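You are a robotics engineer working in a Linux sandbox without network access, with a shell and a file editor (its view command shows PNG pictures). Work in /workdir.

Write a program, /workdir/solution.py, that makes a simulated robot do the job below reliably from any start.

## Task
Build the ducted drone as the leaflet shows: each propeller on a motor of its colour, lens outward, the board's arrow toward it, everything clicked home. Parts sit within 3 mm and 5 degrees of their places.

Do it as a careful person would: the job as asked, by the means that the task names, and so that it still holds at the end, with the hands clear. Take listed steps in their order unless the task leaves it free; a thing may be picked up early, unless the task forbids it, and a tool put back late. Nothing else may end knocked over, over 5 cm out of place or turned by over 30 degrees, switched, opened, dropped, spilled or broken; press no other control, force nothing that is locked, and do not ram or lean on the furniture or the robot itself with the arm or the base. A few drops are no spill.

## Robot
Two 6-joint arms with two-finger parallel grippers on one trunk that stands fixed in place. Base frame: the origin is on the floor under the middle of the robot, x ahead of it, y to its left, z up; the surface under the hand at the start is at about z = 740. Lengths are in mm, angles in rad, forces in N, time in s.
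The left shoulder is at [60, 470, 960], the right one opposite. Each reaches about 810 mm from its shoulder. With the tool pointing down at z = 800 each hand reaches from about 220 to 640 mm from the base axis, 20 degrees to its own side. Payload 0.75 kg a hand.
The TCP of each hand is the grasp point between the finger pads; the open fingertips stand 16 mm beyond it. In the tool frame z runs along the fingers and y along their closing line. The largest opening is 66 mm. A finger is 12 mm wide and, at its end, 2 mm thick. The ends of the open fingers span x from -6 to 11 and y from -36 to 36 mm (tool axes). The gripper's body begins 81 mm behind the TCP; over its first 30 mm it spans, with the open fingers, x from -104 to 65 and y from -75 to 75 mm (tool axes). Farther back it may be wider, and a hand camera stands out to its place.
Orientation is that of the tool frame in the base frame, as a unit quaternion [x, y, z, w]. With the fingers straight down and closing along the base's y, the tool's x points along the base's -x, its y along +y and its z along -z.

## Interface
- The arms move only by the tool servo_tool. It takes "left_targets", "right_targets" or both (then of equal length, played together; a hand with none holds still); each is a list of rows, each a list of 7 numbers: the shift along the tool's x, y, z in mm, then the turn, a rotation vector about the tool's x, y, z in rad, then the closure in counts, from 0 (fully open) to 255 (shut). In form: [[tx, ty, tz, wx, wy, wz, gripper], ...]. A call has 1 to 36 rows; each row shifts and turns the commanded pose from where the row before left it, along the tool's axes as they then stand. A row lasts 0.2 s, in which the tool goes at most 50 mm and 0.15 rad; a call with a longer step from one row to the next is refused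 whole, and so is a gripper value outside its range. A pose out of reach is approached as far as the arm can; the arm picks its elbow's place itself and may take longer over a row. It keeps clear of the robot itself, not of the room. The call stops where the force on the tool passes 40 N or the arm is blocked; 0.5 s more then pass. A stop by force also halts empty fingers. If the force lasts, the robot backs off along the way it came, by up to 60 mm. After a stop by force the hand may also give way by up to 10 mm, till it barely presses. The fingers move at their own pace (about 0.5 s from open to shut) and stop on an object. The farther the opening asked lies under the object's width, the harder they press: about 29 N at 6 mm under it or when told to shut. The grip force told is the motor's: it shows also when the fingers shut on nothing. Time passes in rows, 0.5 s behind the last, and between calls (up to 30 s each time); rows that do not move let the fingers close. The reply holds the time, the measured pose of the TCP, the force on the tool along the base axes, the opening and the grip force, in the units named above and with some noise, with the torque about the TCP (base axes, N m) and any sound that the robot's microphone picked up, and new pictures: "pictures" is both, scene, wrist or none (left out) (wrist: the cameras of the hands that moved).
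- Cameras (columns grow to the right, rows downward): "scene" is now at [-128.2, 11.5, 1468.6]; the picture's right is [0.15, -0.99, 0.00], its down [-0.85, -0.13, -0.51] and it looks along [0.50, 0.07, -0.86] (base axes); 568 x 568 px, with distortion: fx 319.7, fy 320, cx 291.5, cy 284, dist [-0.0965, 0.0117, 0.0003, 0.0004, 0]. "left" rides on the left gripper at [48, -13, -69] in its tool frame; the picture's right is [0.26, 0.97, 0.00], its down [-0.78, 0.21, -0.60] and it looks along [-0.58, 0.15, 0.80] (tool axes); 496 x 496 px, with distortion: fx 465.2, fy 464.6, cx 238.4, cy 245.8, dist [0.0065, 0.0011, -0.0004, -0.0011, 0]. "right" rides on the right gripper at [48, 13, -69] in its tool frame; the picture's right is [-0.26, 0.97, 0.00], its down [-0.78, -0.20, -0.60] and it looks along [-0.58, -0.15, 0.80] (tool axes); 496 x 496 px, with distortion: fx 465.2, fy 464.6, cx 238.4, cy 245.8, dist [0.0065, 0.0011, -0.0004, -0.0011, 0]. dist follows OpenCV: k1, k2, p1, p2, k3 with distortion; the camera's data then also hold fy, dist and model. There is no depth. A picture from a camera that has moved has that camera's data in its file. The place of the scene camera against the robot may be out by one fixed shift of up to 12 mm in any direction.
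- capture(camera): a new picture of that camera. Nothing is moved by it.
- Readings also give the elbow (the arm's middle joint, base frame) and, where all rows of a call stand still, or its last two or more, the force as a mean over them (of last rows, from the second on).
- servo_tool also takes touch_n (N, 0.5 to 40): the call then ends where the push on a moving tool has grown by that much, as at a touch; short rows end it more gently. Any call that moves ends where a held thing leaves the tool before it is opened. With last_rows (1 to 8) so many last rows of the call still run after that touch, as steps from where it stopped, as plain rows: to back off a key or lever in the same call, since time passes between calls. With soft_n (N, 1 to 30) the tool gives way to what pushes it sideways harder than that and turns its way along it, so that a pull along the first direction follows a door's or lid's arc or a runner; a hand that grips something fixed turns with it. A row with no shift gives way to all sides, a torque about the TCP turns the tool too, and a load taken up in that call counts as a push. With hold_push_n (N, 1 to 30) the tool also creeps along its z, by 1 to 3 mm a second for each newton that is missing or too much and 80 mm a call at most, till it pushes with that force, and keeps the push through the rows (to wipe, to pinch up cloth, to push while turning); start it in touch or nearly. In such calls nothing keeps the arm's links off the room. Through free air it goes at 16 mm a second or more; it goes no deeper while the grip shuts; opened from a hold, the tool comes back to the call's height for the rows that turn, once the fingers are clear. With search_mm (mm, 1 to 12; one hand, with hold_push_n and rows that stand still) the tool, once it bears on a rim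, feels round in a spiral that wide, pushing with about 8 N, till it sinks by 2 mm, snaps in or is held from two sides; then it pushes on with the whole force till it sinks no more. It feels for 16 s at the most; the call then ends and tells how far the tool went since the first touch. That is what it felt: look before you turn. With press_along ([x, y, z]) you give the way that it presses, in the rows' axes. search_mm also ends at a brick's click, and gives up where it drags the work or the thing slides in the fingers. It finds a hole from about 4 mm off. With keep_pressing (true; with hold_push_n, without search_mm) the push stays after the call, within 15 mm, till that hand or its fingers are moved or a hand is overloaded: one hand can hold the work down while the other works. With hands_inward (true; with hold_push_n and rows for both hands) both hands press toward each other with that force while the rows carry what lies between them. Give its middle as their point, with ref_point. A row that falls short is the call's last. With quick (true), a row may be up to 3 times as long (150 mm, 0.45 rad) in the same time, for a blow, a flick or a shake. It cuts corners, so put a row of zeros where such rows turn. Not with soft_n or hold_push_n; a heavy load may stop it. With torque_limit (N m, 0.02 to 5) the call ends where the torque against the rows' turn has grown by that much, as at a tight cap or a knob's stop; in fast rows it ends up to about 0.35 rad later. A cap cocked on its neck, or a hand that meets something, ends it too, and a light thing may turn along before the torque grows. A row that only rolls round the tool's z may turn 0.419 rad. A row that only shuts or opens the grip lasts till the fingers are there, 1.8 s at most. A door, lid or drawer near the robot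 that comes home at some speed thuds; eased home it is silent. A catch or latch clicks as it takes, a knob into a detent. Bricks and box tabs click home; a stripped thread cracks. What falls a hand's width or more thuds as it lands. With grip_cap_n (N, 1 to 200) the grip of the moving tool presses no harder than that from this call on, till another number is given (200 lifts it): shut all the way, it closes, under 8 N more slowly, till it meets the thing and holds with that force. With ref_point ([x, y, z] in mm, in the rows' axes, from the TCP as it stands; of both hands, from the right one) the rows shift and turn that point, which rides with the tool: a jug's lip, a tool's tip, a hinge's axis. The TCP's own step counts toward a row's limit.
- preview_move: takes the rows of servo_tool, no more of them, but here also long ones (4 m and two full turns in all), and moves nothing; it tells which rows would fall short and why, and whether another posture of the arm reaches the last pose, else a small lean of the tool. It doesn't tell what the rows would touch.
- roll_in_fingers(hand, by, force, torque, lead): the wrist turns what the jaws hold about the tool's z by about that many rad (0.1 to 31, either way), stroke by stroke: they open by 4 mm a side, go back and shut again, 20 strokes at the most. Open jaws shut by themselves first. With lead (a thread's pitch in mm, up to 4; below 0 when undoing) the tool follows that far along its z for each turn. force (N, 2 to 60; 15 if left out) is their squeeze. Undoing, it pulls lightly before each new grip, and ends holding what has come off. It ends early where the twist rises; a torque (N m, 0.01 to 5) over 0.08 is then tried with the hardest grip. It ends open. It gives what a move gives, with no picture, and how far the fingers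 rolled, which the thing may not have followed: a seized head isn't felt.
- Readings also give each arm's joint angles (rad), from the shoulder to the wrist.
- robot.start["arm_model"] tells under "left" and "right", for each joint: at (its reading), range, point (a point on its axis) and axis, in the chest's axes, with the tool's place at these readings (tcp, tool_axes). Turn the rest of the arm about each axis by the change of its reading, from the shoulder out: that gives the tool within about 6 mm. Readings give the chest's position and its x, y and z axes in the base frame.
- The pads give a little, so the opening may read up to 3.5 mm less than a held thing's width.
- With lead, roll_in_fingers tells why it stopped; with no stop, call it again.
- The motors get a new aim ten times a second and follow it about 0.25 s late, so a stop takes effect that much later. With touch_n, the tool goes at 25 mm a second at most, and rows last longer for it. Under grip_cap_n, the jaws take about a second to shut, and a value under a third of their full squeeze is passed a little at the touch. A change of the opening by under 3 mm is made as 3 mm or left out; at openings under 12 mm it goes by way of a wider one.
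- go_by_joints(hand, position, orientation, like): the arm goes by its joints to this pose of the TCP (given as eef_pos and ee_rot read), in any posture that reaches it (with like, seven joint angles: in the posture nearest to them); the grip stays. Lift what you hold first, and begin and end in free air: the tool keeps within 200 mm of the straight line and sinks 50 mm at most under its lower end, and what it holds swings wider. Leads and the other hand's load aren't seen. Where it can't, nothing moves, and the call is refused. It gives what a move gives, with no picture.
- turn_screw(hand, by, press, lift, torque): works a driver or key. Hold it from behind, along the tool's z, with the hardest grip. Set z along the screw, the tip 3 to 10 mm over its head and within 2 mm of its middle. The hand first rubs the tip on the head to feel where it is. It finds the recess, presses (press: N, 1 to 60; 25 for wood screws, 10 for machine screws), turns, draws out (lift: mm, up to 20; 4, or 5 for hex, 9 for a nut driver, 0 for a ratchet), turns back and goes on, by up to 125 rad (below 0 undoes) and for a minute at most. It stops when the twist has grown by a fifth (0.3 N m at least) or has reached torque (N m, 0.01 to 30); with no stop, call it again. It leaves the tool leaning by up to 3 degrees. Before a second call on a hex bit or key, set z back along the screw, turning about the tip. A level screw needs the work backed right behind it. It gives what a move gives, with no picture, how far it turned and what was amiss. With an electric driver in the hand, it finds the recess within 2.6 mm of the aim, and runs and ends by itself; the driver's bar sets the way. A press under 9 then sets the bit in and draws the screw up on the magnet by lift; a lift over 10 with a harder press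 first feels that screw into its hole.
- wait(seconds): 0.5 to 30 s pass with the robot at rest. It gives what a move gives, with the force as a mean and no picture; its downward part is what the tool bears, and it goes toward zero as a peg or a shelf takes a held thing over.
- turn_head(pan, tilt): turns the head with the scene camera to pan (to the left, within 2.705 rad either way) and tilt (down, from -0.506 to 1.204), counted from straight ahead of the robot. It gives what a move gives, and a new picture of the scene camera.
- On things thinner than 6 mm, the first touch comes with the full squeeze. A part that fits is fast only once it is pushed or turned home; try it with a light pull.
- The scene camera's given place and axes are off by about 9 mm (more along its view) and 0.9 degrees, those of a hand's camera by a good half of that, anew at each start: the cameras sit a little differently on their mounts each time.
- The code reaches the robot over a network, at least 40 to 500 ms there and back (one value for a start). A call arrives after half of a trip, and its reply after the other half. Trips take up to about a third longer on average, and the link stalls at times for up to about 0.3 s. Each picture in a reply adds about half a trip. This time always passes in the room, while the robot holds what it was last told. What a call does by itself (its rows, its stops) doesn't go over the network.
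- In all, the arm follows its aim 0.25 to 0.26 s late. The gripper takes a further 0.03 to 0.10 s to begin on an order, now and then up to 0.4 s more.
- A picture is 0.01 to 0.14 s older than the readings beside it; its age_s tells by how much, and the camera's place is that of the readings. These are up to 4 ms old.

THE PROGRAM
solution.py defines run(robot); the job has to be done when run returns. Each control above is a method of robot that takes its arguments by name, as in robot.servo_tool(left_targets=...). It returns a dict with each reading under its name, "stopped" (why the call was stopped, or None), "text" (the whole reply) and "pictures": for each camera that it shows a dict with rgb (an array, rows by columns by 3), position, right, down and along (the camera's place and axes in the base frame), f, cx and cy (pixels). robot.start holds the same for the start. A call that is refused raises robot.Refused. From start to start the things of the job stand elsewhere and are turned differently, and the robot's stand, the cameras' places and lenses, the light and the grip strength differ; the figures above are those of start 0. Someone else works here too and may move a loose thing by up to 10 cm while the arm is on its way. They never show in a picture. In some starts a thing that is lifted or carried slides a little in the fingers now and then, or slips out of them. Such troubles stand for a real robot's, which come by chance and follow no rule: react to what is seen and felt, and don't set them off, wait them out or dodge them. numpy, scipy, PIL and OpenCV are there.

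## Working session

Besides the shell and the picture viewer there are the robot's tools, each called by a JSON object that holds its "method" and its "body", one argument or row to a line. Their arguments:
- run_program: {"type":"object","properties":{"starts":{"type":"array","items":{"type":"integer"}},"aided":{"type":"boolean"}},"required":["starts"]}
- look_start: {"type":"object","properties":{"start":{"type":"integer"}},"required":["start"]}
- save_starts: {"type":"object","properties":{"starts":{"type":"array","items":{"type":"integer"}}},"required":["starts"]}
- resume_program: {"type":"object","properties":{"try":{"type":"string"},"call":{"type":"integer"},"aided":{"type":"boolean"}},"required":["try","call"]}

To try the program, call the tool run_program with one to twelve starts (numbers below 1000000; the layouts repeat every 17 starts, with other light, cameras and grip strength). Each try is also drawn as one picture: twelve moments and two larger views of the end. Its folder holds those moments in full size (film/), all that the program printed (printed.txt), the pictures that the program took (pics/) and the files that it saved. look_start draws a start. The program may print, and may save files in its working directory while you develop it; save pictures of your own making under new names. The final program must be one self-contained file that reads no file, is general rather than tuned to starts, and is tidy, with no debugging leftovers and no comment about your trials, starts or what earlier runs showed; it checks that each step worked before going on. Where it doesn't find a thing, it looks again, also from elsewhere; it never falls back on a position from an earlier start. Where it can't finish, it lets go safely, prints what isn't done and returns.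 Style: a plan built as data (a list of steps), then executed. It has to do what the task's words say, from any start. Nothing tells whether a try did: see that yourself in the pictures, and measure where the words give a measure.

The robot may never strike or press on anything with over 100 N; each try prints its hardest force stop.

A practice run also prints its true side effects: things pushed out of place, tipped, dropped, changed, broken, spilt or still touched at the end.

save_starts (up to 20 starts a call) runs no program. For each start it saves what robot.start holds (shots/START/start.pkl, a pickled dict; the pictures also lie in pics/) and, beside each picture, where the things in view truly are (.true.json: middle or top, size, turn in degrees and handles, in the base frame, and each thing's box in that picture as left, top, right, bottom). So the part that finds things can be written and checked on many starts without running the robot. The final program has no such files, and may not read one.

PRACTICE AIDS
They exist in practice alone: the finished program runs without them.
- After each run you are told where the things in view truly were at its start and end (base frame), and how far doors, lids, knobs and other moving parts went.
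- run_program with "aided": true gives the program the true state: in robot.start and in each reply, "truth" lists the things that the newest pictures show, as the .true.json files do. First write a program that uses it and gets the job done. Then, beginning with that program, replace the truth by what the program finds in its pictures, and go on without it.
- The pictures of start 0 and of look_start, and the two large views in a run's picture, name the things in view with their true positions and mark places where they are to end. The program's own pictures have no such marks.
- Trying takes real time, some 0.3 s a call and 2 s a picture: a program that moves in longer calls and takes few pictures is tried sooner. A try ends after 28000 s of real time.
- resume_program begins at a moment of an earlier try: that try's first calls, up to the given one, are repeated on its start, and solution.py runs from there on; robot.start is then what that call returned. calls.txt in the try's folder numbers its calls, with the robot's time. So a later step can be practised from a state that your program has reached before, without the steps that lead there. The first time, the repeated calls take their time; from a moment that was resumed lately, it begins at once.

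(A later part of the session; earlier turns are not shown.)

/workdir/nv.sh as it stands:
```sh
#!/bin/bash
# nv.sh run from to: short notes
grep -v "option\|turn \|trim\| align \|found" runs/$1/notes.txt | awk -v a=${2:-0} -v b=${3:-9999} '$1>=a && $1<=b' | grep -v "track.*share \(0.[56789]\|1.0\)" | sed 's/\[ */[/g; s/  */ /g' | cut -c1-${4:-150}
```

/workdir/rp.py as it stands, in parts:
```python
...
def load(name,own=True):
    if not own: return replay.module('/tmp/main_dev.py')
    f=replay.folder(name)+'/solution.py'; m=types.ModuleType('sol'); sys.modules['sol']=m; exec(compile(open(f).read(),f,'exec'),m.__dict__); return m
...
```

{"method": "run_program", "body": {
  "starts": [34,37,39,41,44,45,46,47,50,52,60,66]
}}

```text
start 34: the program ran to its end; ended at 871 s after 346 calls; force stops 0; side effects: none; picture: runs/021_start34/film.png
truly, at the start (base frame, mm): ducted drone chassis middle [485.0, 48.0, 753.0], turned -91.0 degrees; flight board middle [445.0, -141.0, 756.0], turned -90.0 degrees; duct middle [401.0, 405.0, 757.0], turned -107.0 degrees; small green propeller middle [330.0, -151.0, 758.0], turned -90.0 degrees; duct middle [514.0, 371.0, 757.0], turned -107.0 degrees; small pink propeller middle [378.0, -151.0, 758.0], turned -90.0 degrees; duct middle [367.0, 293.0, 757.0], turned -107.0 degrees; small pink propeller middle [330.0, -255.0, 758.0], turned -90.0 degrees; duct middle [480.0, 258.0, 757.0], turned -107.0 degrees; small green propeller middle [378.0, -255.0, 758.0], turned -90.0 degrees; nose camera middle [442.0, -207.0, 758.0], turned -90.0 degrees; tail antenna middle [295.0, -133.0, 753.0], turned 77.0 degrees; canopy middle [519.0, -172.0, 758.0], turned 88.0 degrees; clip-in battery middle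 [552.0, -239.0, 757.0], turned -164.0 degrees; small parts tray middle [442.0, -203.0, 749.0], turned -90.0 degrees; duct tray middle [441.0, 332.0, 745.0], turned -107.0 degrees
truly, at the end (base frame, mm): ducted drone chassis middle [328.0, 25.0, 753.0], turned -89.0 degrees; duct middle [376.0, -38.0, 759.0], turned 140.0 degrees; small green propeller middle [376.0, -38.0, 764.0], turned -118.0 degrees; duct middle [282.0, -40.0, 759.0], turned -18.0 degrees; small pink propeller middle [282.0, -40.0, 764.0], turned -120.0 degrees; duct middle [374.0, 90.0, 759.0], turned 148.0 degrees; small pink propeller middle [374.0, 90.0, 764.0], turned -135.0 degrees; duct middle [280.0, 88.0, 759.0], turned -18.0 degrees; small green propeller middle [280.0, 88.0, 764.0], turned -118.0 degrees; nose camera middle [267.0, 23.0, 760.0], turned -89.0 degrees; tail antenna middle [384.0, 26.0, 775.0], turned 103.0 degrees; canopy middle [328.0, 25.0, 760.0], turned 91.0 degrees; clip-in battery middle [328.0, 25.0, 778.0], turned 91.0 degrees; duct tray middle [441.0, 332.0, 745.0], turned -107.0 degrees; small parts tray middle [442.0, -203.0, 749.0], turned -90.0 degrees
The drone is built.

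start 37: the program ran to its end; ended at 881 s after 341 calls; force stops 0; side effects: none; picture: runs/021_start37/film.png
truly, at the start (base frame, mm): ducted drone chassis middle [553.0, 49.0, 753.0], turned 21.0 degrees; flight board middle [485.0, -156.0, 756.0], turned -79.0 degrees; duct middle [436.0, 411.0, 757.0], turned -95.0 degrees; small green propeller middle [373.0, -187.0, 758.0], turned -79.0 degrees; duct middle [553.0, 400.0, 757.0], turned -95.0 degrees; small pink propeller middle [420.0, -178.0, 758.0], turned -79.0 degrees; duct middle [438.0, 286.0, 757.0], turned -100.0 degrees; small pink propeller middle [392.0, -289.0, 758.0], turned -79.0 degrees; duct middle [542.0, 283.0, 757.0], turned -95.0 degrees; small green propeller middle [439.0, -281.0, 758.0], turned -79.0 degrees; nose camera middle [527.0, -117.0, 758.0], turned 107.0 degrees; tail antenna middle [469.0, -111.0, 754.0], turned 51.0 degrees; canopy middle [566.0, -155.0, 758.0], turned -79.0 degrees; clip-in battery middle [613.0, -266.0, 757.0], turned -125.0 degrees; small parts tray middle [493.0, -218.0, 749.0], turned -79.0 degrees
truly, at the end (base frame, mm): ducted drone chassis middle [377.0, -7.0, 753.0], turned 7.0 degrees; duct middle [308.0, 32.0, 759.0], turned -146.0 degrees; small green propeller middle [435.0, 47.0, 764.0], turned -128.0 degrees; duct middle [319.0, -61.0, 759.0], turned 169.0 degrees; small pink propeller middle [308.0, 32.0, 764.0], turned -114.0 degrees; duct middle [447.0, -46.0, 759.0], turned 102.0 degrees; small pink propeller middle [447.0, -46.0, 764.0], turned -129.0 degrees; duct middle [435.0, 47.0, 759.0], turned 168.0 degrees; small green propeller middle [319.0, -61.0, 764.0], turned -128.0 degrees; nose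 camera middle [385.0, -67.0, 760.0], turned 7.0 degrees; tail antenna middle [371.0, 49.0, 775.0], turned -143.0 degrees; canopy middle [377.0, -7.0, 760.0], turned 7.0 degrees; clip-in battery middle [377.0, -7.0, 778.0], turned 7.0 degrees; duct tray middle [489.0, 347.0, 745.0], turned -95.0 degrees; small parts tray middle [493.0, -218.0, 749.0], turned -79.0 degrees
The drone is built.

start 39: the program ran to its end; ended at 1052 s after 414 calls; force stops 0; side effects: none; picture: runs/021_start39/film.png
truly, at the start (base frame, mm): ducted drone chassis middle [510.0, -33.0, 753.0], turned -153.0 degrees; flight board middle [458.0, -287.0, 756.0], turned -91.0 degrees; duct middle [394.0, 311.0, 757.0], turned -95.0 degrees; small green propeller middle [342.0, -295.0, 758.0], turned -91.0 degrees; duct middle [512.0, 301.0, 757.0], turned -95.0 degrees; small pink propeller middle [390.0, -296.0, 758.0], turned -91.0 degrees; duct middle [385.0, 193.0, 757.0], turned -95.0 degrees; small pink propeller middle [341.0, -399.0, 758.0], turned -91.0 degrees; duct middle [503.0, 184.0, 757.0], turned -95.0 degrees; small green propeller middle [389.0, -400.0, 758.0], turned -91.0 degrees; nose camera middle [476.0, -346.0, 758.0], turned -79.0 degrees; tail antenna middle [278.0, -259.0, 748.0], turned -174.0 degrees; canopy middle [538.0, -303.0, 758.0], turned -91.0 degrees; clip-in battery middle [562.0, -366.0, 757.0], turned 139.0 degrees; small parts tray middle [453.0, -349.0, 749.0], turned -91.0 degrees; duct tray middle [449.0, 247.0, 745.0], turned -95.0 degrees
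truly, at the end (base frame, mm): ducted drone chassis middle [372.0, -3.0, 753.0], turned 179.0 degrees; duct middle [306.0, -49.0, 759.0], turned 146.0 degrees; small green propeller middle [306.0, -49.0, 764.0], turned -120.0 degrees; duct middle [308.0, 45.0, 759.0], turned -50.0 degrees; small pink propeller middle [434.0, -51.0, 764.0], turned -137.0 degrees; duct middle [434.0, -51.0, 759.0], turned 143.0 degrees; small pink propeller middle [308.0, 45.0, 764.0], turned 71.0 degrees; duct middle [436.0, 42.0, 759.0], turned 162.0 degrees; small green propeller middle [436.0, 42.0, 764.0], turned -121.0 degrees; nose camera middle [372.0, 57.0, 760.0], turned 179.0 degrees; tail antenna middle [370.0, -59.0, 775.0], turned -97.0 degrees; canopy middle [371.0, -3.0, 760.0], turned -1.0 degrees; clip-in battery middle [371.0, -3.0, 778.0], turned 179.0 degrees; small parts tray middle [454.0, -349.0, 749.0], turned -91.0 degrees; duct tray middle [449.0, 247.0, 745.0], turned -95.0 degrees
289 Setback on the way to fit duct 4: the left arm cannot reach
298 Setback on the way to fit duct 4: the hand cannot take the duct 4 to its seat as it holds it
338 Setback on the way to fit the battery: the right arm was stopped: stopped in row 5 (right hand): the held thing left the tool; the commanded pose is now the measured one
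353 Setback on the way to fit the battery: the fingers did not close on the battery as they should
367 Setback on the way to fit the battery: the right arm was stopped: stopped in row 1 (right hand): the held thing left the tool; the commanded pose is now the measured one
388 Setback on the way to fit the battery: the battery lies another way round
The drone is built.

start 41: the program ran to its end; ended at 945 s after 407 calls; force stops 0; side effects: none; picture: runs/021_start41/film.png
truly, at the start (base frame, mm): ducted drone chassis middle [537.0, 36.0, 753.0], turned 180.0 degrees; flight board middle [496.0, -164.0, 756.0], turned -95.0 degrees; duct middle [428.0, 390.0, 757.0], turned 172.0 degrees; small green propeller middle [380.0, -164.0, 758.0], turned -95.0 degrees; duct middle [548.0, 373.0, 757.0], turned -100.0 degrees; small pink propeller middle [427.0, -168.0, 758.0], turned -95.0 degrees; duct middle [445.0, 255.0, 757.0], turned -92.0 degrees; small pink propeller middle [370.0, -268.0, 758.0], turned -95.0 degrees; duct middle [563.0, 251.0, 757.0], turned -92.0 degrees; small green propeller middle [418.0, -272.0, 758.0], turned -95.0 degrees; nose camera middle [486.0, -230.0, 758.0], turned -95.0 degrees; tail antenna middle [482.0, -92.0, 748.0], turned -81.0 degrees; canopy middle [574.0, -150.0, 758.0], turned 90.0 degrees; clip-in battery middle [671.0, -134.0, 752.0], turned -15.0 degrees; small parts tray middle [487.0, -226.0, 749.0], turned -95.0 degrees; duct tray middle [505.0, 312.0, 745.0], turned -92.0 degrees
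truly, at the end (base frame, mm): ducted drone chassis middle [391.0, 15.0, 753.0], turned -179.0 degrees; duct middle [327.0, -33.0, 759.0], turned 111.0 degrees; small green propeller middle [327.0, -33.0, 764.0], turned -118.0 degrees; duct middle [325.0, 61.0, 759.0], turned -155.0 degrees; small pink propeller middle [325.0, 61.0, 764.0], turned -120.0 degrees; duct middle [455.0, -31.0, 759.0], turned 121.0 degrees; small pink propeller middle [455.0, -31.0, 764.0], turned -134.0 degrees; duct middle [453.0, 63.0, 759.0], turned 166.0 degrees; small green propeller middle [453.0, 63.0, 764.0], turned -119.0 degrees; nose camera middle [389.0, 76.0, 760.0], turned -179.0 degrees; tail antenna middle [391.0, -41.0, 775.0], turned -78.0 degrees; canopy middle [390.0, 15.0, 760.0], turned -179.0 degrees; clip-in battery middle [390.0, 15.0, 778.0], turned -179.0 degrees; duct tray middle [505.0, 312.0, 745.0], turned -92.0 degrees; small parts tray middle [486.0, -227.0, 749.0], turned -95.0 degrees
56 Setback on the way to fit the nose camera: the nose camera is not where it was
380 Setback on the way to fit the battery: the right arm was stopped: stopped in row 13 (right hand): the held thing left the tool; the commanded pose is now the measured one
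The drone is built.

start 44: the program ran to its end; ended at 790 s after 328 calls; force stops 0; side effects: none; picture: runs/021_start44/film.png
truly, at the start (base frame, mm): ducted drone chassis middle [467.0, 12.0, 753.0], turned -94.0 degrees; flight board middle [404.0, -200.0, 756.0], turned -90.0 degrees; duct middle [338.0, 374.0, 757.0], turned 6.0 degrees; small green propeller middle [288.0, -210.0, 758.0], turned -90.0 degrees; duct middle [460.0, 361.0, 757.0], turned -90.0 degrees; small pink propeller middle [336.0, -210.0, 758.0], turned -90.0 degrees; duct middle [342.0, 264.0, 757.0], turned 176.0 degrees; small pink propeller middle [288.0, -314.0, 758.0], turned -90.0 degrees; duct middle [461.0, 243.0, 757.0], turned -90.0 degrees; small green propeller middle [336.0, -314.0, 758.0], turned -90.0 degrees; nose camera middle [431.0, -345.0, 758.0], turned -105.0 degrees; tail antenna middle [309.0, -148.0, 752.0], turned -4.0 degrees; canopy middle [484.0, -214.0, 758.0], turned -90.0 degrees; clip-in battery middle [590.0, -172.0, 752.0], turned 32.0 degrees; small parts tray middle [400.0, -262.0, 749.0], turned -90.0 degrees; duct tray middle [401.0, 302.0, 745.0], turned -90.0 degrees
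truly, at the end (base frame, mm): ducted drone chassis middle [314.0, -5.0, 753.0], turned -79.0 degrees; duct middle [373.0, -59.0, 759.0], turned -118.0 degrees; small green propeller middle [373.0, -59.0, 764.0], turned -123.0 degrees; duct middle [281.0, -78.0, 759.0], turned -9.0 degrees; small pink propeller middle [281.0, -78.0, 764.0], turned -125.0 degrees; duct middle [348.0, 67.0, 759.0], turned 98.0 degrees; small pink propeller middle [348.0, 67.0, 764.0], turned 54.0 degrees; duct middle [256.0, 48.0, 759.0], turned 18.0 degrees; small green propeller middle [256.0, 48.0, 764.0], turned -167.0 degrees; nose camera middle [255.0, -18.0, 760.0], turned -78.0 degrees; tail antenna middle [369.0, 6.0, 775.0], turned -105.0 degrees; canopy middle [314.0, -6.0, 760.0], turned -79.0 degrees; clip-in battery middle [314.0, -6.0, 778.0], turned 102.0 degrees; duct tray middle [401.0, 302.0, 745.0], turned -90.0 degrees; small parts tray middle [399.0, -263.0, 749.0], turned -90.0 degrees
The drone is built.

start 45: the program ran to its end; ended at 1304 s after 390 calls; force stops 0; side effects: none; picture: runs/021_start45/film.png
truly, at the start (base frame, mm): ducted drone chassis middle [568.0, 27.0, 753.0], turned -82.0 degrees; flight board middle [500.0, -213.0, 756.0], turned -92.0 degrees; duct middle [435.0, 375.0, 757.0], turned -96.0 degrees; small green propeller middle [384.0, -219.0, 758.0], turned -92.0 degrees; duct middle [548.0, 382.0, 757.0], turned 7.0 degrees; small pink propeller middle [432.0, -220.0, 758.0], turned -92.0 degrees; duct middle [424.0, 257.0, 757.0], turned -96.0 degrees; small pink propeller middle [381.0, -323.0, 758.0], turned -92.0 degrees; duct middle [541.0, 246.0, 757.0], turned -96.0 degrees; small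 green propeller middle [429.0, -324.0, 758.0], turned -92.0 degrees; nose camera middle [495.0, -300.0, 758.0], turned 125.0 degrees; tail antenna middle [429.0, -139.0, 748.0], turned -83.0 degrees; canopy middle [599.0, -211.0, 758.0], turned 91.0 degrees; clip-in battery middle [588.0, -303.0, 757.0], turned -19.0 degrees; small parts tray middle [494.0, -274.0, 749.0], turned -92.0 degrees; duct tray middle [488.0, 310.0, 745.0], turned -96.0 degrees
truly, at the end (base frame, mm): ducted drone chassis middle [413.0, 10.0, 753.0], turned -39.0 degrees; duct middle [493.0, 5.0, 759.0], turned -172.0 degrees; small green propeller middle [493.0, 5.0, 764.0], turned -129.0 degrees; duct middle [433.0, -67.0, 759.0], turned -61.0 degrees; small pink propeller middle [433.0, -67.0, 764.0], turned -130.0 degrees; duct middle [393.0, 86.0, 759.0], turned -155.0 degrees; small pink propeller middle [393.0, 86.0, 764.0], turned -131.0 degrees; duct middle [334.0, 13.0, 759.0], turned -124.0 degrees; small green propeller middle [334.0, 13.0, 764.0], turned -113.0 degrees; nose camera middle [375.0, -38.0, 760.0], turned -39.0 degrees; tail antenna middle [449.0, 53.0, 775.0], turned -57.0 degrees; canopy middle [413.0, 9.0, 760.0], turned 141.0 degrees; clip-in battery middle [413.0, 9.0, 778.0], turned -40.0 degrees; duct tray middle [488.0, 310.0, 745.0], turned -96.0 degrees; small parts tray middle [493.0, -275.0, 749.0], turned -92.0 degrees
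18 Setback on the way to slide the chassis within easy reach: the chassis is not where it was
95 Setback on the way to fit the canopy: the canopy is nowhere to be seen
The drone is built.

start 46: the program ran to its end; ended at 756 s after 319 calls; force stops 0; side effects: none; picture: runs/021_start46/film.png
truly, at the start (base frame, mm): ducted drone chassis middle [499.0, -38.0, 753.0], turned 180.0 degrees; flight board middle [454.0, -250.0, 756.0], turned -90.0 degrees; duct middle [367.0, 283.0, 757.0], turned -75.0 degrees; small green propeller middle [338.0, -260.0, 758.0], turned -90.0 degrees; duct middle [482.0, 313.0, 757.0], turned -75.0 degrees; small pink propeller middle [386.0, -260.0, 758.0], turned -90.0 degrees; duct middle [398.0, 169.0, 757.0], turned -75.0 degrees; small pink propeller middle [338.0, -364.0, 758.0], turned -90.0 degrees; duct middle [512.0, 199.0, 757.0], turned -75.0 degrees; small green propeller middle [386.0, -364.0, 758.0], turned -90.0 degrees; nose camera middle [502.0, -310.0, 758.0], turned -69.0 degrees; tail antenna middle [512.0, -437.0, 748.0], turned -97.0 degrees; canopy middle [537.0, -245.0, 758.0], turned 77.0 degrees; clip-in battery middle [660.0, -268.0, 752.0], turned -15.0 degrees; small parts tray middle [450.0, -312.0, 749.0], turned -90.0 degrees; duct tray middle [440.0, 241.0, 745.0], turned -75.0 degrees
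truly, at the end (base frame, mm): ducted drone chassis middle [358.0, -21.0, 753.0], turned 180.0 degrees; duct middle [294.0, -68.0, 759.0], turned 147.0 degrees; small green propeller middle [294.0, -68.0, 764.0], turned -119.0 degrees; duct middle [294.0, 26.0, 759.0], turned -45.0 degrees; small pink propeller middle [294.0, 26.0, 764.0], turned -122.0 degrees; duct middle [422.0, -69.0, 759.0], turned -165.0 degrees; small pink propeller middle [422.0, -69.0, 764.0], turned -136.0 degrees; duct middle [422.0, 25.0, 759.0], turned 180.0 degrees; small green propeller middle [422.0, 25.0, 764.0], turned -119.0 degrees; nose camera middle [358.0, 39.0, 760.0], turned 180.0 degrees; tail antenna middle [358.0, -77.0, 774.0], turned -23.0 degrees; canopy middle [358.0, -21.0, 760.0], turned 180.0 degrees; clip-in battery middle [358.0, -22.0, 778.0], turned 0.0 degrees; small parts tray middle [448.0, -313.0, 749.0], turned -90.0 degrees; duct tray middle [440.0, 241.0, 745.0], turned -75.0 degrees
272 Setback on the way to fit duct 4: the left arm cannot reach
The drone is built.

start 47: the program ran to its end; ended at 802 s after 350 calls; force stops 0; side effects: none; picture: runs/021_start47/film.png
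truly, at the start (base frame, mm): ducted drone chassis middle [532.0, 47.0, 753.0], turned 16.0 degrees; flight board middle [454.0, -150.0, 756.0], turned -90.0 degrees; duct middle [378.0, 394.0, 757.0], turned -87.0 degrees; small green propeller middle [338.0, -160.0, 758.0], turned -90.0 degrees; duct middle [496.0, 400.0, 757.0], turned -87.0 degrees; small pink propeller middle [386.0, -160.0, 758.0], turned -90.0 degrees; duct middle [384.0, 276.0, 757.0], turned -87.0 degrees; small pink propeller middle [338.0, -264.0, 758.0], turned -90.0 degrees; duct middle [502.0, 282.0, 757.0], turned -87.0 degrees; small green propeller middle [386.0, -264.0, 758.0], turned -90.0 degrees; nose camera middle [468.0, -219.0, 758.0], turned -110.0 degrees; tail antenna middle [293.0, -111.0, 748.0], turned 175.0 degrees; canopy middle [534.0, -164.0, 758.0], turned -90.0 degrees; clip-in battery middle [713.0, -215.0, 752.0], turned 16.0 degrees; small parts tray middle [450.0, -212.0, 749.0], turned -90.0 degrees; duct tray middle [440.0, 338.0, 745.0], turned -87.0 degrees
truly, at the end (base frame, mm): ducted drone chassis middle [347.0, 16.0, 753.0], turned 2.0 degrees; duct middle [410.0, 65.0, 759.0], turned 150.0 degrees; small green propeller middle [410.0, 65.0, 764.0], turned -118.0 degrees; duct middle [413.0, -29.0, 759.0], turned 135.0 degrees; small pink propeller middle [282.0, 61.0, 764.0], turned -119.0 degrees; duct middle [282.0, 61.0, 759.0], turned -25.0 degrees; small pink propeller middle [413.0, -29.0, 764.0], turned -136.0 degrees; duct middle [285.0, -33.0, 759.0], turned 157.0 degrees; small green propeller middle [285.0, -33.0, 764.0], turned -118.0 degrees; nose camera middle [349.0, -45.0, 760.0], turned 2.0 degrees; tail antenna middle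 [346.0, 72.0, 775.0], turned 142.0 degrees; canopy middle [347.0, 16.0, 760.0], turned 2.0 degrees; clip-in battery middle [347.0, 16.0, 778.0], turned 1.0 degrees; duct tray middle [440.0, 338.0, 745.0], turned -87.0 degrees; small parts tray middle [451.0, -212.0, 749.0], turned -90.0 degrees
15 Setback on the way to slide the chassis within easy reach: the chassis is not where it was
The drone is built.

start 50: the program ran to its end; ended at 827 s after 335 calls; force stops 0; side effects: none; picture: runs/021_start50/film.png
truly, at the start (base frame, mm): ducted drone chassis middle [455.0, 94.0, 753.0], turned -98.0 degrees; flight board middle [404.0, -100.0, 756.0], turned -90.0 degrees; duct middle [316.0, 435.0, 757.0], turned 81.0 degrees; small green propeller middle [288.0, -110.0, 758.0], turned -90.0 degrees; duct middle [450.0, 419.0, 757.0], turned -88.0 degrees; small pink propeller middle [336.0, -110.0, 758.0], turned -90.0 degrees; duct middle [336.0, 297.0, 757.0], turned -88.0 degrees; small pink propeller middle [288.0, -214.0, 758.0], turned -90.0 degrees; duct middle [454.0, 301.0, 757.0], turned -88.0 degrees; small green propeller middle [336.0, -214.0, 758.0], turned -90.0 degrees; nose camera middle [242.0, -288.0, 753.0], turned 7.0 degrees; tail antenna middle [455.0, -158.0, 753.0], turned -47.0 degrees; canopy middle [484.0, -114.0, 758.0], turned -90.0 degrees; clip-in battery middle [609.0, -136.0, 752.0], turned -8.0 degrees; small parts tray middle [400.0, -162.0, 749.0], turned -90.0 degrees; duct tray middle [393.0, 358.0, 745.0], turned -88.0 degrees
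truly, at the end (base frame, mm): ducted drone chassis middle [320.0, 66.0, 753.0], turned -83.0 degrees; duct middle [374.0, 8.0, 759.0], turned -103.0 degrees; small green propeller middle [374.0, 8.0, 764.0], turned -128.0 degrees; duct middle [280.0, -3.0, 759.0], turned -72.0 degrees; small pink propeller middle [280.0, -3.0, 764.0], turned -115.0 degrees; duct middle [359.0, 135.0, 759.0], turned 175.0 degrees; small pink propeller middle [359.0, 135.0, 764.0], turned -129.0 degrees; duct middle [266.0, 124.0, 759.0], turned 16.0 degrees; small green propeller middle [266.0, 124.0, 764.0], turned -82.0 degrees; nose camera middle [259.0, 59.0, 760.0], turned -84.0 degrees; tail antenna middle [375.0, 72.0, 775.0], turned -59.0 degrees; canopy middle [320.0, 66.0, 760.0], turned -83.0 degrees; clip-in battery middle [320.0, 66.0, 778.0], turned 97.0 degrees; duct tray middle [393.0, 358.0, 745.0], turned -88.0 degrees; small parts tray middle [399.0, -164.0, 749.0], turned -90.0 degrees
The drone is built.

start 52: the program ran to its end; ended at 1119 s after 389 calls; force stops 0; side effects: none; picture: runs/021_start52/film.png
truly, at the start (base frame, mm): ducted drone chassis middle [432.0, 104.0, 753.0], turned -92.0 degrees; flight board middle [416.0, -102.0, 756.0], turned -98.0 degrees; duct middle [335.0, 424.0, 757.0], turned -92.0 degrees; small green propeller middle [300.0, -95.0, 758.0], turned -98.0 degrees; duct middle [446.0, 413.0, 757.0], turned 167.0 degrees; small pink propeller middle [347.0, -102.0, 758.0], turned -98.0 degrees; duct middle [335.0, 286.0, 757.0], turned 173.0 degrees; small pink propeller middle [285.0, -198.0, 758.0], turned -98.0 degrees; duct middle [448.0, 301.0, 757.0], turned -92.0 degrees; small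 green propeller middle [333.0, -205.0, 758.0], turned -98.0 degrees; nose camera middle [410.0, -188.0, 758.0], turned 128.0 degrees; tail antenna middle [388.0, -32.0, 748.0], turned 101.0 degrees; canopy middle [481.0, -162.0, 758.0], turned -6.0 degrees; clip-in battery middle [499.0, -244.0, 757.0], turned 88.0 degrees; small parts tray middle [403.0, -163.0, 749.0], turned -98.0 degrees; duct tray middle [392.0, 363.0, 745.0], turned -92.0 degrees
truly, at the end (base frame, mm): ducted drone chassis middle [336.0, 65.0, 753.0], turned -22.0 degrees; duct middle [260.0, 45.0, 759.0], turned -40.0 degrees; small green propeller middle [414.0, 84.0, 764.0], turned -7.0 degrees; duct middle [378.0, -3.0, 759.0], turned 146.0 degrees; small pink propeller middle [378.0, -3.0, 764.0], turned -83.0 degrees; duct middle [414.0, 84.0, 759.0], turned 165.0 degrees; small pink propeller middle [295.0, 132.0, 764.0], turned -111.0 degrees; duct middle [295.0, 132.0, 759.0], turned -114.0 degrees; small green propeller middle [260.0, 45.0, 764.0], turned 144.0 degrees; nose camera middle [314.0, 8.0, 760.0], turned -23.0 degrees; tail antenna middle [358.0, 117.0, 775.0], turned 81.0 degrees; canopy middle [337.0, 65.0, 760.0], turned -22.0 degrees; clip-in battery middle [337.0, 65.0, 778.0], turned 158.0 degrees; duct tray middle [392.0, 362.0, 745.0], turned -92.0 degrees; small parts tray middle [404.0, -162.0, 749.0], turned -99.0 degrees
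276 Setback on the way to fit duct 3: the chassis is not where it was
The drone is built.

start 60: the program ran to its end; ended at 936 s after 347 calls; force stops 0; side effects: none; picture: runs/021_start60/film.png
truly, at the start (base frame, mm): ducted drone chassis middle [502.0, 79.0, 753.0], turned -88.0 degrees; flight board middle [441.0, -151.0, 756.0], turned -78.0 degrees; duct middle [394.0, 421.0, 757.0], turned -101.0 degrees; small green propeller middle [330.0, -184.0, 758.0], turned -78.0 degrees; duct middle [509.0, 398.0, 757.0], turned -101.0 degrees; small pink propeller middle [377.0, -174.0, 758.0], turned -78.0 degrees; duct middle [371.0, 305.0, 757.0], turned -101.0 degrees; small pink propeller middle [351.0, -286.0, 758.0], turned -78.0 degrees; duct middle [487.0, 282.0, 757.0], turned -101.0 degrees; small green propeller middle [398.0, -276.0, 758.0], turned -78.0 degrees; nose camera middle [501.0, -230.0, 758.0], turned 27.0 degrees; tail antenna middle [523.0, -281.0, 753.0], turned 1.0 degrees; canopy middle [500.0, -132.0, 758.0], turned 12.0 degrees; clip-in battery middle [612.0, -80.0, 752.0], turned -17.0 degrees; small parts tray middle [450.0, -212.0, 749.0], turned -78.0 degrees; duct tray middle [440.0, 351.0, 745.0], turned -101.0 degrees
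truly, at the end (base frame, mm): ducted drone chassis middle [346.0, 29.0, 753.0], turned -89.0 degrees; duct middle [298.0, 92.0, 759.0], turned -23.0 degrees; small green propeller middle [394.0, -35.0, 764.0], turned -133.0 degrees; duct middle [300.0, -36.0, 759.0], turned 137.0 degrees; small pink propeller middle [300.0, -36.0, 764.0], turned -120.0 degrees; duct middle [392.0, 93.0, 759.0], turned 169.0 degrees; small pink propeller middle [392.0, 93.0, 764.0], turned -137.0 degrees; duct middle [394.0, -35.0, 759.0], turned 167.0 degrees; small green propeller middle [298.0, 92.0, 764.0], turned -119.0 degrees; nose camera middle [285.0, 27.0, 760.0], turned -89.0 degrees; tail antenna middle [402.0, 29.0, 775.0], turned -30.0 degrees; canopy middle [346.0, 28.0, 760.0], turned 91.0 degrees; clip-in battery middle [346.0, 28.0, 779.0], turned -89.0 degrees; duct tray middle [440.0, 351.0, 745.0], turned -101.0 degrees; small parts tray middle [451.0, -212.0, 749.0], turned -78.0 degrees
68 Setback on the way to fit the canopy: the canopy is not where it was
The drone is built.

start 66: the program ran to its end; ended at 913 s after 407 calls; force stops 0; side effects: none; picture: runs/021_start66/film.png
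truly, at the start (base frame, mm): ducted drone chassis middle [516.0, 13.0, 753.0], turned 163.0 degrees; flight board middle [445.0, -198.0, 756.0], turned -88.0 degrees; duct middle [391.0, 411.0, 757.0], turned -94.0 degrees; small green propeller middle [330.0, -213.0, 758.0], turned -88.0 degrees; duct middle [509.0, 403.0, 757.0], turned -94.0 degrees; small pink propeller middle [378.0, -211.0, 758.0], turned -88.0 degrees; duct middle [383.0, 293.0, 757.0], turned -94.0 degrees; small pink propeller middle [334.0, -317.0, 758.0], turned -88.0 degrees; duct middle [501.0, 285.0, 757.0], turned -94.0 degrees; small green propeller middle [382.0, -314.0, 758.0], turned -88.0 degrees; nose camera middle [444.0, -264.0, 758.0], turned -88.0 degrees; tail antenna middle [454.0, -302.0, 753.0], turned 11.0 degrees; canopy middle [651.0, -228.0, 753.0], turned -167.0 degrees; clip-in battery middle [528.0, -263.0, 757.0], turned 129.0 degrees; small parts tray middle [444.0, -260.0, 749.0], turned -88.0 degrees
truly, at the end (base frame, mm): ducted drone chassis middle [351.0, -12.0, 753.0], turned 117.0 degrees; duct middle [280.0, 24.0, 759.0], turned 85.0 degrees; small green propeller middle [280.0, 24.0, 764.0], turned -123.0 degrees; duct middle [364.0, 67.0, 759.0], turned -145.0 degrees; small pink propeller middle [364.0, 67.0, 764.0], turned -124.0 degrees; duct middle [338.0, -90.0, 759.0], turned 173.0 degrees; small pink propeller middle [338.0, -90.0, 764.0], turned -140.0 degrees; duct middle [422.0, -47.0, 759.0], turned -155.0 degrees; small green propeller middle [422.0, -47.0, 764.0], turned -137.0 degrees; nose camera middle [405.0, 16.0, 760.0], turned 117.0 degrees; tail antenna middle [301.0, -37.0, 775.0], turned -83.0 degrees; canopy middle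 [351.0, -12.0, 760.0], turned 117.0 degrees; clip-in battery middle [351.0, -12.0, 778.0], turned 117.0 degrees; duct tray middle [446.0, 348.0, 745.0], turned -94.0 degrees; small parts tray middle [444.0, -260.0, 749.0], turned -87.0 degrees
256 Setback on the way to fit duct 1: the duct 1 did not click
368 Setback on the way to fit the battery: the right arm was stopped: stopped in row 6 (right hand): the held thing left the tool; the commanded pose is now the measured one
The drone is built.
```

```bash
cd /workdir && ./nv.sh 021_start39 280 414 170
```

```text
286 grip duct 4 gap 1.80 off [0.39 -0.06 0.31 0.02 -0.29 -0.24]
289 track left duct 4 share 0.37 hits 80 odd 16.5 blur 0/0 [0.08 1.19 -0.32 -0.87 -0.21 0.2 ] (418.9 -48.2 789.1) yaw -106.4 tilt 0.3
289 SETBACK the left arm cannot reach 
298 SETBACK the hand cannot take the duct 4 to its seat as it holds it 
302 taking duct 4 23.06 left
306 grip duct 4 gap 2.10 off [0.03 0.18 -0.19 -0.07 -0.65 -1.16]
310 went to 28.00 [0.25 0.28 -0.17 -0.14 -0.6 25.64] [-2.6 3.6 1.4]
313 went to 0.00 [0.26 0.22 -0.18 0.51 -0.69 15.57] [-2.1 2.3 1.4]
314 went to 0.00 [0.2 0.13 -0.12 1.13 0.51 -0.13] [1. -0.1 3.9]
315 pressed 7 [392.21 -22.55 761.56] [-2.5 2.5 13.2] 2.10
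324 pressed 11 [421.81 -50.26 759.85] [7.7 7.8 16.3] 64.80
325 pressed 17 [420.82 -51.09 759.17] [7.5 8.8 20.8] 64.50
326 TEXT heard: snap
326 pressed 23 [420.38 -51.62 758.04] [11.5 11.7 22.8] 64.20
329 checked [0.23 0.55 -0. 0.19 -0.05 0.36]
329 STEP fit the battery time 861
329 taking battery 1.54 right
330 print True 0.170 0.89
331 print True 0.171 1.00
335 grip battery gap 29.10 off [-0.3 -0.51 0.32 -0.95 0.26 0.51]
338 TEXT stopped in row 5 (right hand): the held thing left the tool; the commanded pose is now the measured one
338 SETBACK the right arm was stopped: stopped in row 5 (right hand): the held thing left the tool; the commanded pose is now the measured one 
344 print True 0.006 0.80
344 taking battery 2.73 right
344 ASTRAY right
347 print False 0.008 0.97
348 print False 0.010 1.00
353 grip battery gap 23.10 off [-0.57 -0.61 0.02 -0.27 0.07 1.18]
353 SETBACK the fingers did not close on the battery as they should 
359 taking battery 2.78 right
365 grip battery gap 23.40 off [-0.01 -0.24 -0.19 -0.22 -0.59 0.97]
367 TEXT stopped in row 1 (right hand): the held thing left the tool; the commanded pose is now the measured one
367 SETBACK the right arm was stopped: stopped in row 1 (right hand): the held thing left the tool; the commanded pose is now the measured one 
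373 taking battery 2.47 right
373 ASTRAY right
381 grip battery gap 23.10 off [-0.7 0.22 0.46 0.36 1.7 1.07]
383 meeting 35.60 (330.0 -70.0 870.0) yaw -156.9 tilt 30.0
385 print True 0.003 0.78
388 SETBACK the battery lies another way round 
392 meeting 37.01 (330.0 70.0 870.0) yaw -60.7 tilt 45.0
394 print True 0.198 0.78
395 print True 0.200 0.78
400 grip battery gap 57.00 off [-0.32 -0.26 -0. -0.63 -0.04 0.43]
406 went to 15.20 [0.48 -0.49 -0.14 1.47 0.83 12.5 ] [1.8 -2.4 1.3]
407 went to 0.00 [0.14 -0.26 -0.24 -0.21 0.24 6.49] [-3.7 5.3 2.7]
408 went to 0.00 [-0. -0.14 0.06 -0.03 0.33 5.64] [-8.8 12.3 3.2]
409 pressed 11 [361.1 -2.22 780.74] [1.4 -2.5 11.8] 57.00
410 TEXT heard: snap
410 pressed 17 [360.54 -1.45 777.27] [-4.6 5.3 16.6] 57.00
413 checked [0.79 -0.04 0.28 0.04 0.66 -0.73]
413 STEP clear the hands time 1046
```

```bash
cd /workdir && ./nv.sh 021_start41 368 407 170; ./nv.sh 021_start66 358 385 170; cat calls.py
```

```text
372 print True 0.153 0.81
373 print True 0.161 1.00
377 grip battery gap 29.20 off [-0.06 0.28 0.08 -0.41 0.98 0.06]
380 TEXT stopped in row 13 (right hand): the held thing left the tool; the commanded pose is now the measured one
380 SETBACK the right arm was stopped: stopped in row 13 (right hand): the held thing left the tool; the commanded pose is now the measured one 
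386 print True 0.147 1.00
386 taking battery 20.35 right
386 ASTRAY right
389 print True 0.153 1.00
390 print True 0.153 1.00
392 grip battery gap 57.00 off [-0.2 0.36 0.08 0.22 -0.83 1.57]
396 went to 15.20 [0.43 0.23 -0.06 -2.13 0.44 12.53] [-0.1 -1.2 1.7]
399 went to 0.00 [0.47 -0.23 0.03 0.2 0.46 6.77] [0.5 0.2 3.5]
400 went to 0.00 [0.11 0.07 0.1 0.05 0.53 5.18] [-7.3 -10.8 5.4]
401 went to 0.00 [0.11 0.13 0.13 -0.03 0.56 5.05] [-3.4 -5.7 9.1]
402 pressed 11 [391.03 12.52 780.29] [-0.2 0.7 13.8] 57.00
403 TEXT heard: snap
403 pressed 17 [391.12 12.47 776.78] [8.2 12.9 20.6] 57.00
406 checked [-0.13 0.46 -0.04 0.11 0.72 -0.79]
406 STEP clear the hands time 939
360 checked [0.61 -0.14 0. 0.08 0.01 0.2 ]
360 STEP fit the battery time 806
360 taking battery 1.06 right
361 print True 0.166 0.87
362 print True 0.168 1.00
366 grip battery gap 29.10 off [-0.29 -0.59 0.05 -0.32 0.24 -0.57]
368 TEXT stopped in row 6 (right hand): the held thing left the tool; the commanded pose is now the measured one
368 SETBACK the right arm was stopped: stopped in row 6 (right hand): the held thing left the tool; the commanded pose is now the measured one 
374 print False 0.011 0.76
374 taking battery 1.53 right
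374 ASTRAY right
380 grip battery gap 23.00 off [-0.14 0.13 0.22 -1.26 0.44 -0.55]
382 meeting 35.84 (330.0 70.0 870.0) yaw 119.3 tilt 45.0
384 print True 0.180 0.82
385 print True 0.190 0.82
"""calls.py run from to: short listing of calls"""
import replay,sys,numpy as np
from scipy.spatial.transform import Rotation as Ro
np.set_printoptions(precision=2,suppress=True,linewidth=200)
import pickle
D=pickle.load(open('runs/%s/log.pkl'%sys.argv[1],'rb'))['calls']
for i in range(int(sys.argv[2]),int(sys.argv[3])+1):
    n,k,r=D[i-1]
    if isinstance(r,str): print(i,n,r); continue
    s='left' if 'left_targets' in k else 'right' if 'right_targets' in k else k.get('hand')
    if not s: print(i,n,k); continue
    rows=np.array(k.get(s+'_targets',[[0]*7])); z=Ro.from_quat(r[s+'_ee_rot']).as_matrix()[:,2]
    print(i,s[0],len(rows),'g',int(rows[-1,6]),r[s+'_eef_pos'],'dir %.0f/%.0f'%(np.degrees(np.arctan2(z[1],z[0])),np.degrees(np.arccos(-z[2]))),'q',np.array(r[s+'_joint angles'])[[0,1,3,4,5,6]],'F',r[s+'_ft_force'],r[s+'_grip_width'],r['stopped'] or '')
    if len(sys.argv)>4: print('    ',[l for l in r['text'].splitlines() if not l.startswith(('time','left_','right_','chest','head'))])
```

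```bash
cd /workdir && python calls.py 021_start39 283 290; python calls.py 021_start46 268 274; ./nv.sh 021_start46 262 280; python - <<'EOF'
import pickle
s=pickle.load(open('/workdir/runs/021_start39/log.pkl','rb'))['start']
print(s['arm_model']['left']['range'], s['arm_model']['right']['range'])
EOF
grep -h "taking duct" runs/02[01]*/notes.txt | awk '{print int($5/10)*10}' | sort -n | uniq -c
```

```text
283 l 1 g 185 [357.5, 156.7, 773.6] dir 144/6 q [0.8  0.63 1.64 0.02 0.98 0.04] F [1.3, -1.7, 1.3] 18.0 
284 l 3 g 185 [357.7, 156.3, 774.4] dir 144/6 q [0.8  0.63 1.64 0.02 0.98 0.03] F [1.7, -1.7, -4.4] 18.0 
285 l 1 g 185 [357.8, 156.1, 774.6] dir 144/6 q [0.8  0.63 1.64 0.02 0.98 0.03] F [1.9, -1.7, -4.0] 18.0 
286 l 3 g 255 [357.8, 156.2, 775.4] dir 144/6 q [0.8  0.63 1.64 0.02 0.98 0.03] F [3.4, -4.1, 0.4] 1.8 
287 l 6 g 255 [358.1, 155.8, 789.5] dir 144/7 q [0.8  0.6  1.63 0.02 1.02 0.03] F [-0.3, -1.2, -4.4] 1.8 
288 l 6 g 255 [357.9, 155.8, 819.7] dir 144/7 q [0.8  0.55 1.62 0.02 1.09 0.03] F [0.1, -0.4, -4.9] 1.8 
289 l 28 g 255 [404.2, -18.7, 820.5] dir 20/7 q [ 0.99  1.09  0.57 -0.12  1.46 -1.64] F [-5.6, 9.4, 0.1] 1.2 
290 r 1 g 31 [294.0, -500.0, 1013.5] dir 65/4 q [-0.18 -0.41  2.13  0.07  1.4  -0.16] F [2.0, -0.4, 0.3] 57.6 
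268 l 3 g 255 [384.0, 114.1, 778.2] dir -7/26 q [ 0.97  0.58  1.81 -0.7   0.54  1.48] F [0.9, -1.6, 1.1] 2.5 
269 l 6 g 255 [383.9, 114.1, 792.2] dir -7/26 q [ 0.97  0.55  1.81 -0.66  0.56  1.44] F [1.6, -2.4, -4.8] 2.5 
270 l 6 g 255 [384.8, 114.0, 824.0] dir -8/27 q [ 0.97  0.48  1.81 -0.6   0.62  1.37] F [0.5, 0.8, -3.6] 2.2 
271 l 36 g 255 [392.8, -42.7, 845.1] dir -130/23 q [ 0.87  1.09  0.54  0.4   1.45 -1.53] F [-9.7, 10.0, 0.7] 2.5 
272 l 3 g 255 [392.1, -41.5, 822.7] dir -131/23 q [ 0.87  1.1   0.58  0.4   1.4  -1.55] F [0.9, -0.9, 1.8] 2.2 
273 r 1 g 31 [295.2, -505.6, 1009.7] dir -19/1 q [-0.15 -0.4   2.14 -0.01  1.38 -0.12] F [-0.6, 0.5, 0.2] 58.2 
274 r 3 g 31 [295.2, -505.6, 1009.7] dir -19/1 q [-0.15 -0.4   2.14 -0.01  1.38 -0.12] F [-1.9, 0.0, -0.3] 58.2 
263 checked [-0.04 0.61 0. -0.04 -0.03 0.02]
263 STEP fit duct 4 time 621
263 taking duct 4 24.82 left
268 grip duct 4 gap 2.50 off [0.08 -0.06 -0.16 0.22 -0.53 -0.8 ]
272 SETBACK the left arm cannot reach 
278 went to 28.00 [0.58 -0.79 -0.1 1.51 1.33 28.02] [0.6 -2.1 1.8]
279 went to 0.00 [0.13 0.19 -0.05 -1.12 -1.63 16.58] [-3.4 6.5 1.1]
280 went to 0.00 [0.06 0.3 -0.19 1.2 0.44 0.36] [-5.8 7.7 3.4]
[[-3.05433, 3.05433], [-1.81514, 1.22173], [0.0, 0.0], [0.03491, 3.10669], [-3.05433, 3.05433], [-1.8326, 2.19911], [-3.05433, 3.05433]] [[-3.05433, 3.05433], [-1.81514, 1.22173], [0.0, 0.0], [0.03491, 3.10669], [-3.05433, 3.05433], [-1.8326, 2.19911], [-3.05433, 3.05433]]
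     76 0
      1 10
      3 20
      1 40
```

```bash
cd /workdir && ./nv.sh 021_start52 255 300 170; ./nv.sh 021_start66 232 272 170
```

```text
260 grip duct 3 gap 1.80 off [0.19 0.5 -0.24 1.21 -0.02 0.9 ]
264 went to 28.00 [0.03 0.33 0.3 -0.75 -0.4 25.86] [-0.9 1.6 2.9]
267 went to 0.00 [0.21 0.96 -0.19 -1.52 0.94 16.14] [-3.7 4.5 2.4]
268 went to 0.00 [-5.8 -10.5 0.54 4.66 -1.85 5.58] [-1.1 1.1 6.1]
269 went to 0.00 [4.43 -4.42 1.25 5.46 1.06 7.61] [-6.1 6.9 5.5]
270 went to 0.00 [0.21 -1.01 -0.11 4.93 1.13 6.85] [-5.6 7.7 5.7]
271 went to 0.00 [2.31 -1.88 -0.19 3.7 1.48 4.73] [3.4 -4.2 7. ]
273 went to 28.00 [0.69 -1.53 0.01 3.2 0.08 29.22] [-6.2 8.8 1. ]
274 went to 0.00 [0.84 -0.2 -0.39 1.36 0.45 18.74] [-5.7 6.8 2.5]
275 went to 0.00 [1. -0.42 -0.23 1.39 -0.63 13.41] [1.3 -1.7 5.3]
276 track left chassis share 0.29 hits 148 odd 25.0 blur 8/1 [0.1 -1.04 1.37 2.28 -2.75 -2.93] (340.2 98.6 741.1) yaw -154.9 tilt 0.5
276 SETBACK the chassis is not where it was 
282 workplace (340.0 70.0 740.0) yaw -110.5 tilt 0.0 right cost 29 from 101 free 6
286 grip chassis gap 17.10 off [0.02 0.02 -0.04 0.07 0.58 -0.26]
293 went to 28.00 [-0.53 -0.79 -0.08 3.28 -1.86 30.27] [-8.5 8.6 3.1]
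232 went to 0.00 [-0.27 0.52 -0.25 -2.52 0.94 18.11] [-1.8 2. 1.6]
234 went to 28.00 [0.15 -0.73 0.06 2.84 -0.39 27.72] [-4.3 6.7 1.8]
235 went to 0.00 [0.29 -0.78 -0.01 3.23 -0.82 23.11] [-0.1 0. 5.2]
237 went to 28.00 [0.01 -1.38 -0.13 4.96 1.24 27.66] [-0.8 0.9 0.6]
240 went to 0.00 [-0.4 -0.28 0.14 1.32 -0.26 18.23] [-2.8 4.3 2.5]
241 went to 0.00 [-0.05 1.38 0.38 -0.28 1. 6.81] [-0.8 0.9 1.9]
242 track left duct 1 share 0.43 hits 84 odd 6.2 blur 0/0 [0.05 -0.61 -0.48 0.34 0.26 -0.16] (361.3 65.4 745.4) yaw -47.9 tilt 0.6
242 went to 0.00 [0.6 -1.87 0.15 -0.72 -0.73 0.3 ] [3.4 -5.3 6.9]
243 pressed 7 [324.03 47.36 765.99] [4.1 -6.4 14.1] 1.30
250 pressed 11 [365.5 61.2 762.32] [4.2 -5.8 16.7] 64.30
251 pressed 17 [364.58 62.62 760.68] [2. -0.8 17.8] 63.70
252 pressed 23 [363.89 62.98 759.36] [7.5 -9.5 26.8] 63.40
253 pressed 29 [362.48 63.73 758.36] [5.7 -7.8 26.1] 62.70
256 checked [-1.3 0.61 0.01 1.54 -0.4 -0.57]
256 SETBACK the duct 1 did not click 
264 pressed 11 [361.84 64.8 759.07] [4.9 -6.8 16.7] 64.30
265 pressed 17 [360.63 65.89 758.69] [3. -6.6 18.1] 63.70
266 TEXT heard: snap
266 pressed 23 [360.06 67.22 757.35] [7.5 -9.1 22.8] 63.40
269 checked [-1.25 0.71 0.01 1.18 -0.49 -1.11]
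269 STEP fit duct 2 time 596
269 taking duct 2 4.20 left
```

```bash
cd /workdir && python calls.py 021_start52 262 277 | cut -c1-150; cat t15.py | head -30; ./nv.sh 021_start52 293 312 170
```

```text
262 l 6 g 255 [307.4, 253.8, 818.1] dir 12/1 q [ 0.72  0.22  2.18 -0.01  0.73  0.06] F [-0.5, 1.1, -4.9] 1.8 
263 l 19 g 255 [363.8, 56.8, 823.8] dir 172/1 q [ 0.93  0.72  1.28  0.01  1.16 -0.58] F [1.1, -2.3, 2.5] 1.8 
264 l 6 g 255 [365.6, 56.2, 802.5] dir 177/1 q [ 0.93  0.76  1.28  0.01  1.11 -0.59] F [-0.9, 1.6, 2.9] 1.8 
265 l 3 g 255 [368.1, 54.4, 802.4] dir -124/1 q [ 0.93  0.76  1.28  0.01  1.1  -0.59] F [1.4, -1.3, 1.6] 1.8 
266 l 1 g 255 [368.1, 54.5, 802.3] dir -124/1 q [ 0.93  0.76  1.28  0.01  1.1  -0.59] F [-0.6, -0.9, 1.1] 1.8 
267 l 5 g 255 [366.3, 57.5, 792.5] dir 149/1 q [ 0.93  0.78  1.28  0.01  1.1  -0.59] F [-3.7, 4.5, 2.4] 1.8 
268 l 10 g 255 [366.5, 56.0, 776.9] dir -155/1 q [ 0.93  0.8   1.3   0.01  1.05 -0.59] F [-1.1, 1.1, 6.1] 1.8 
269 l 6 g 255 [367.9, 52.2, 779.8] dir 100/11 q [ 0.97  0.93  1.03 -0.08  1.35 -0.53] F [-6.1, 6.9, 5.5] 2.1 
270 l 6 g 255 [369.8, 53.9, 782.7] dir 123/13 q [ 0.94  0.97  0.94 -0.01  1.45 -0.61] F [-5.6, 7.7, 5.7] 2.4 
271 l 7 g 255 [369.2, 54.0, 780.3] dir 123/13 q [ 0.94  0.98  0.95 -0.01  1.44 -0.61] F [3.4, -4.2, 7.0] 2.4 
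272 l 8 g 255 [369.0, 53.9, 803.1] dir 124/13 q [ 0.94  0.94  0.93 -0.01  1.5  -0.61] F [-0.1, 0.0, -4.0] 1.8 
273 l 3 g 255 [367.8, 53.8, 805.0] dir 132/14 q [ 0.93  0.94  0.93  0.02  1.51 -0.63] F [-6.2, 8.8, 1.0] 1.8 
274 l 5 g 255 [366.3, 56.1, 795.0] dir 132/15 q [ 0.93  0.97  0.91  0.02  1.52 -0.64] F [-5.7, 6.8, 2.5] 1.8 
275 l 5 g 255 [366.3, 55.8, 791.2] dir 135/15 q [ 0.92  0.98  0.92  0.04  1.51 -0.64] F [1.3, -1.7, 5.3] 2.1 
276 l 9 g 255 [364.2, 55.7, 781.9] dir 138/16 q [ 0.92  0.99  0.91  0.05  1.5  -0.64] F [-5.9, 5.5, 9.1] 3.1 
277 r 1 g 31 [292.4, -509.3, 1010.4] dir -79/4 q [-0.1  -0.41  2.15 -0.07  1.38 -0.11] F [1.0, 1.2, 0.7] 57.7 
import rp,replay,sys,numpy as np,cv2
name,key=sys.argv[1],sys.argv[2]; calls=list(map(int,sys.argv[3].split(','))); half=int(sys.argv[4]) if len(sys.argv)>4 else 110
ims=[];lab=[]
def hook(S,i):
    if i in calls:
        b=S.OPT['b']; w=b.world; t=w.things[key]
        arm=t.holder or max(w.arms,key=lambda a:a.picture.fresh)
        if t.guess is None: return
        ims.append(rp.overlay(S,arm,[t.mesh.moved(t.pose),w.chassis.mesh.moved(w.chassis.pose)],t.middle,half,600)); lab.append(str(i))
        if t.holder: print(i,'held',np.round(S.twist(t.local@arm.grasp.tip,np.zeros(3))*S.DEG,2))
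S,b=rp.upto(name,max(calls)+1,hook=hook,own=len(sys.argv)<6)
replay.sheet(ims,2 if len(ims)<5 else 3,600 if len(ims)<5 else 430,lab)
293 went to 28.00 [-0.53 -0.79 -0.08 3.28 -1.86 30.27] [-8.5 8.6 3.1]
302 went to 0.00 [0.95 -0.15 -0.29 -0.48 -0.84 19.37] [-2.1 2.5 6.2]
303 track left chassis share 0.37 hits 159 odd 14.3 blur 7/1 [0.79 0.08 -1.31 -0.4 2.32 -0.35] (339.9 69.3 741.4) yaw -109.8 tilt 1.1
303 went to 0.00 [1.22 -0.45 -0.26 -0.67 -0.71 20.38] [8.4 -7.3 2.3]
304 went to 0.00 [-1.26 0.05 1. 2.73 -2.97 21.17] [5. -5.6 0.3]
306 went to 28.00 [-7.47 7.15 -3.33 0.07 -5.6 25.26] [9.7 -8.3 -2.5]
```

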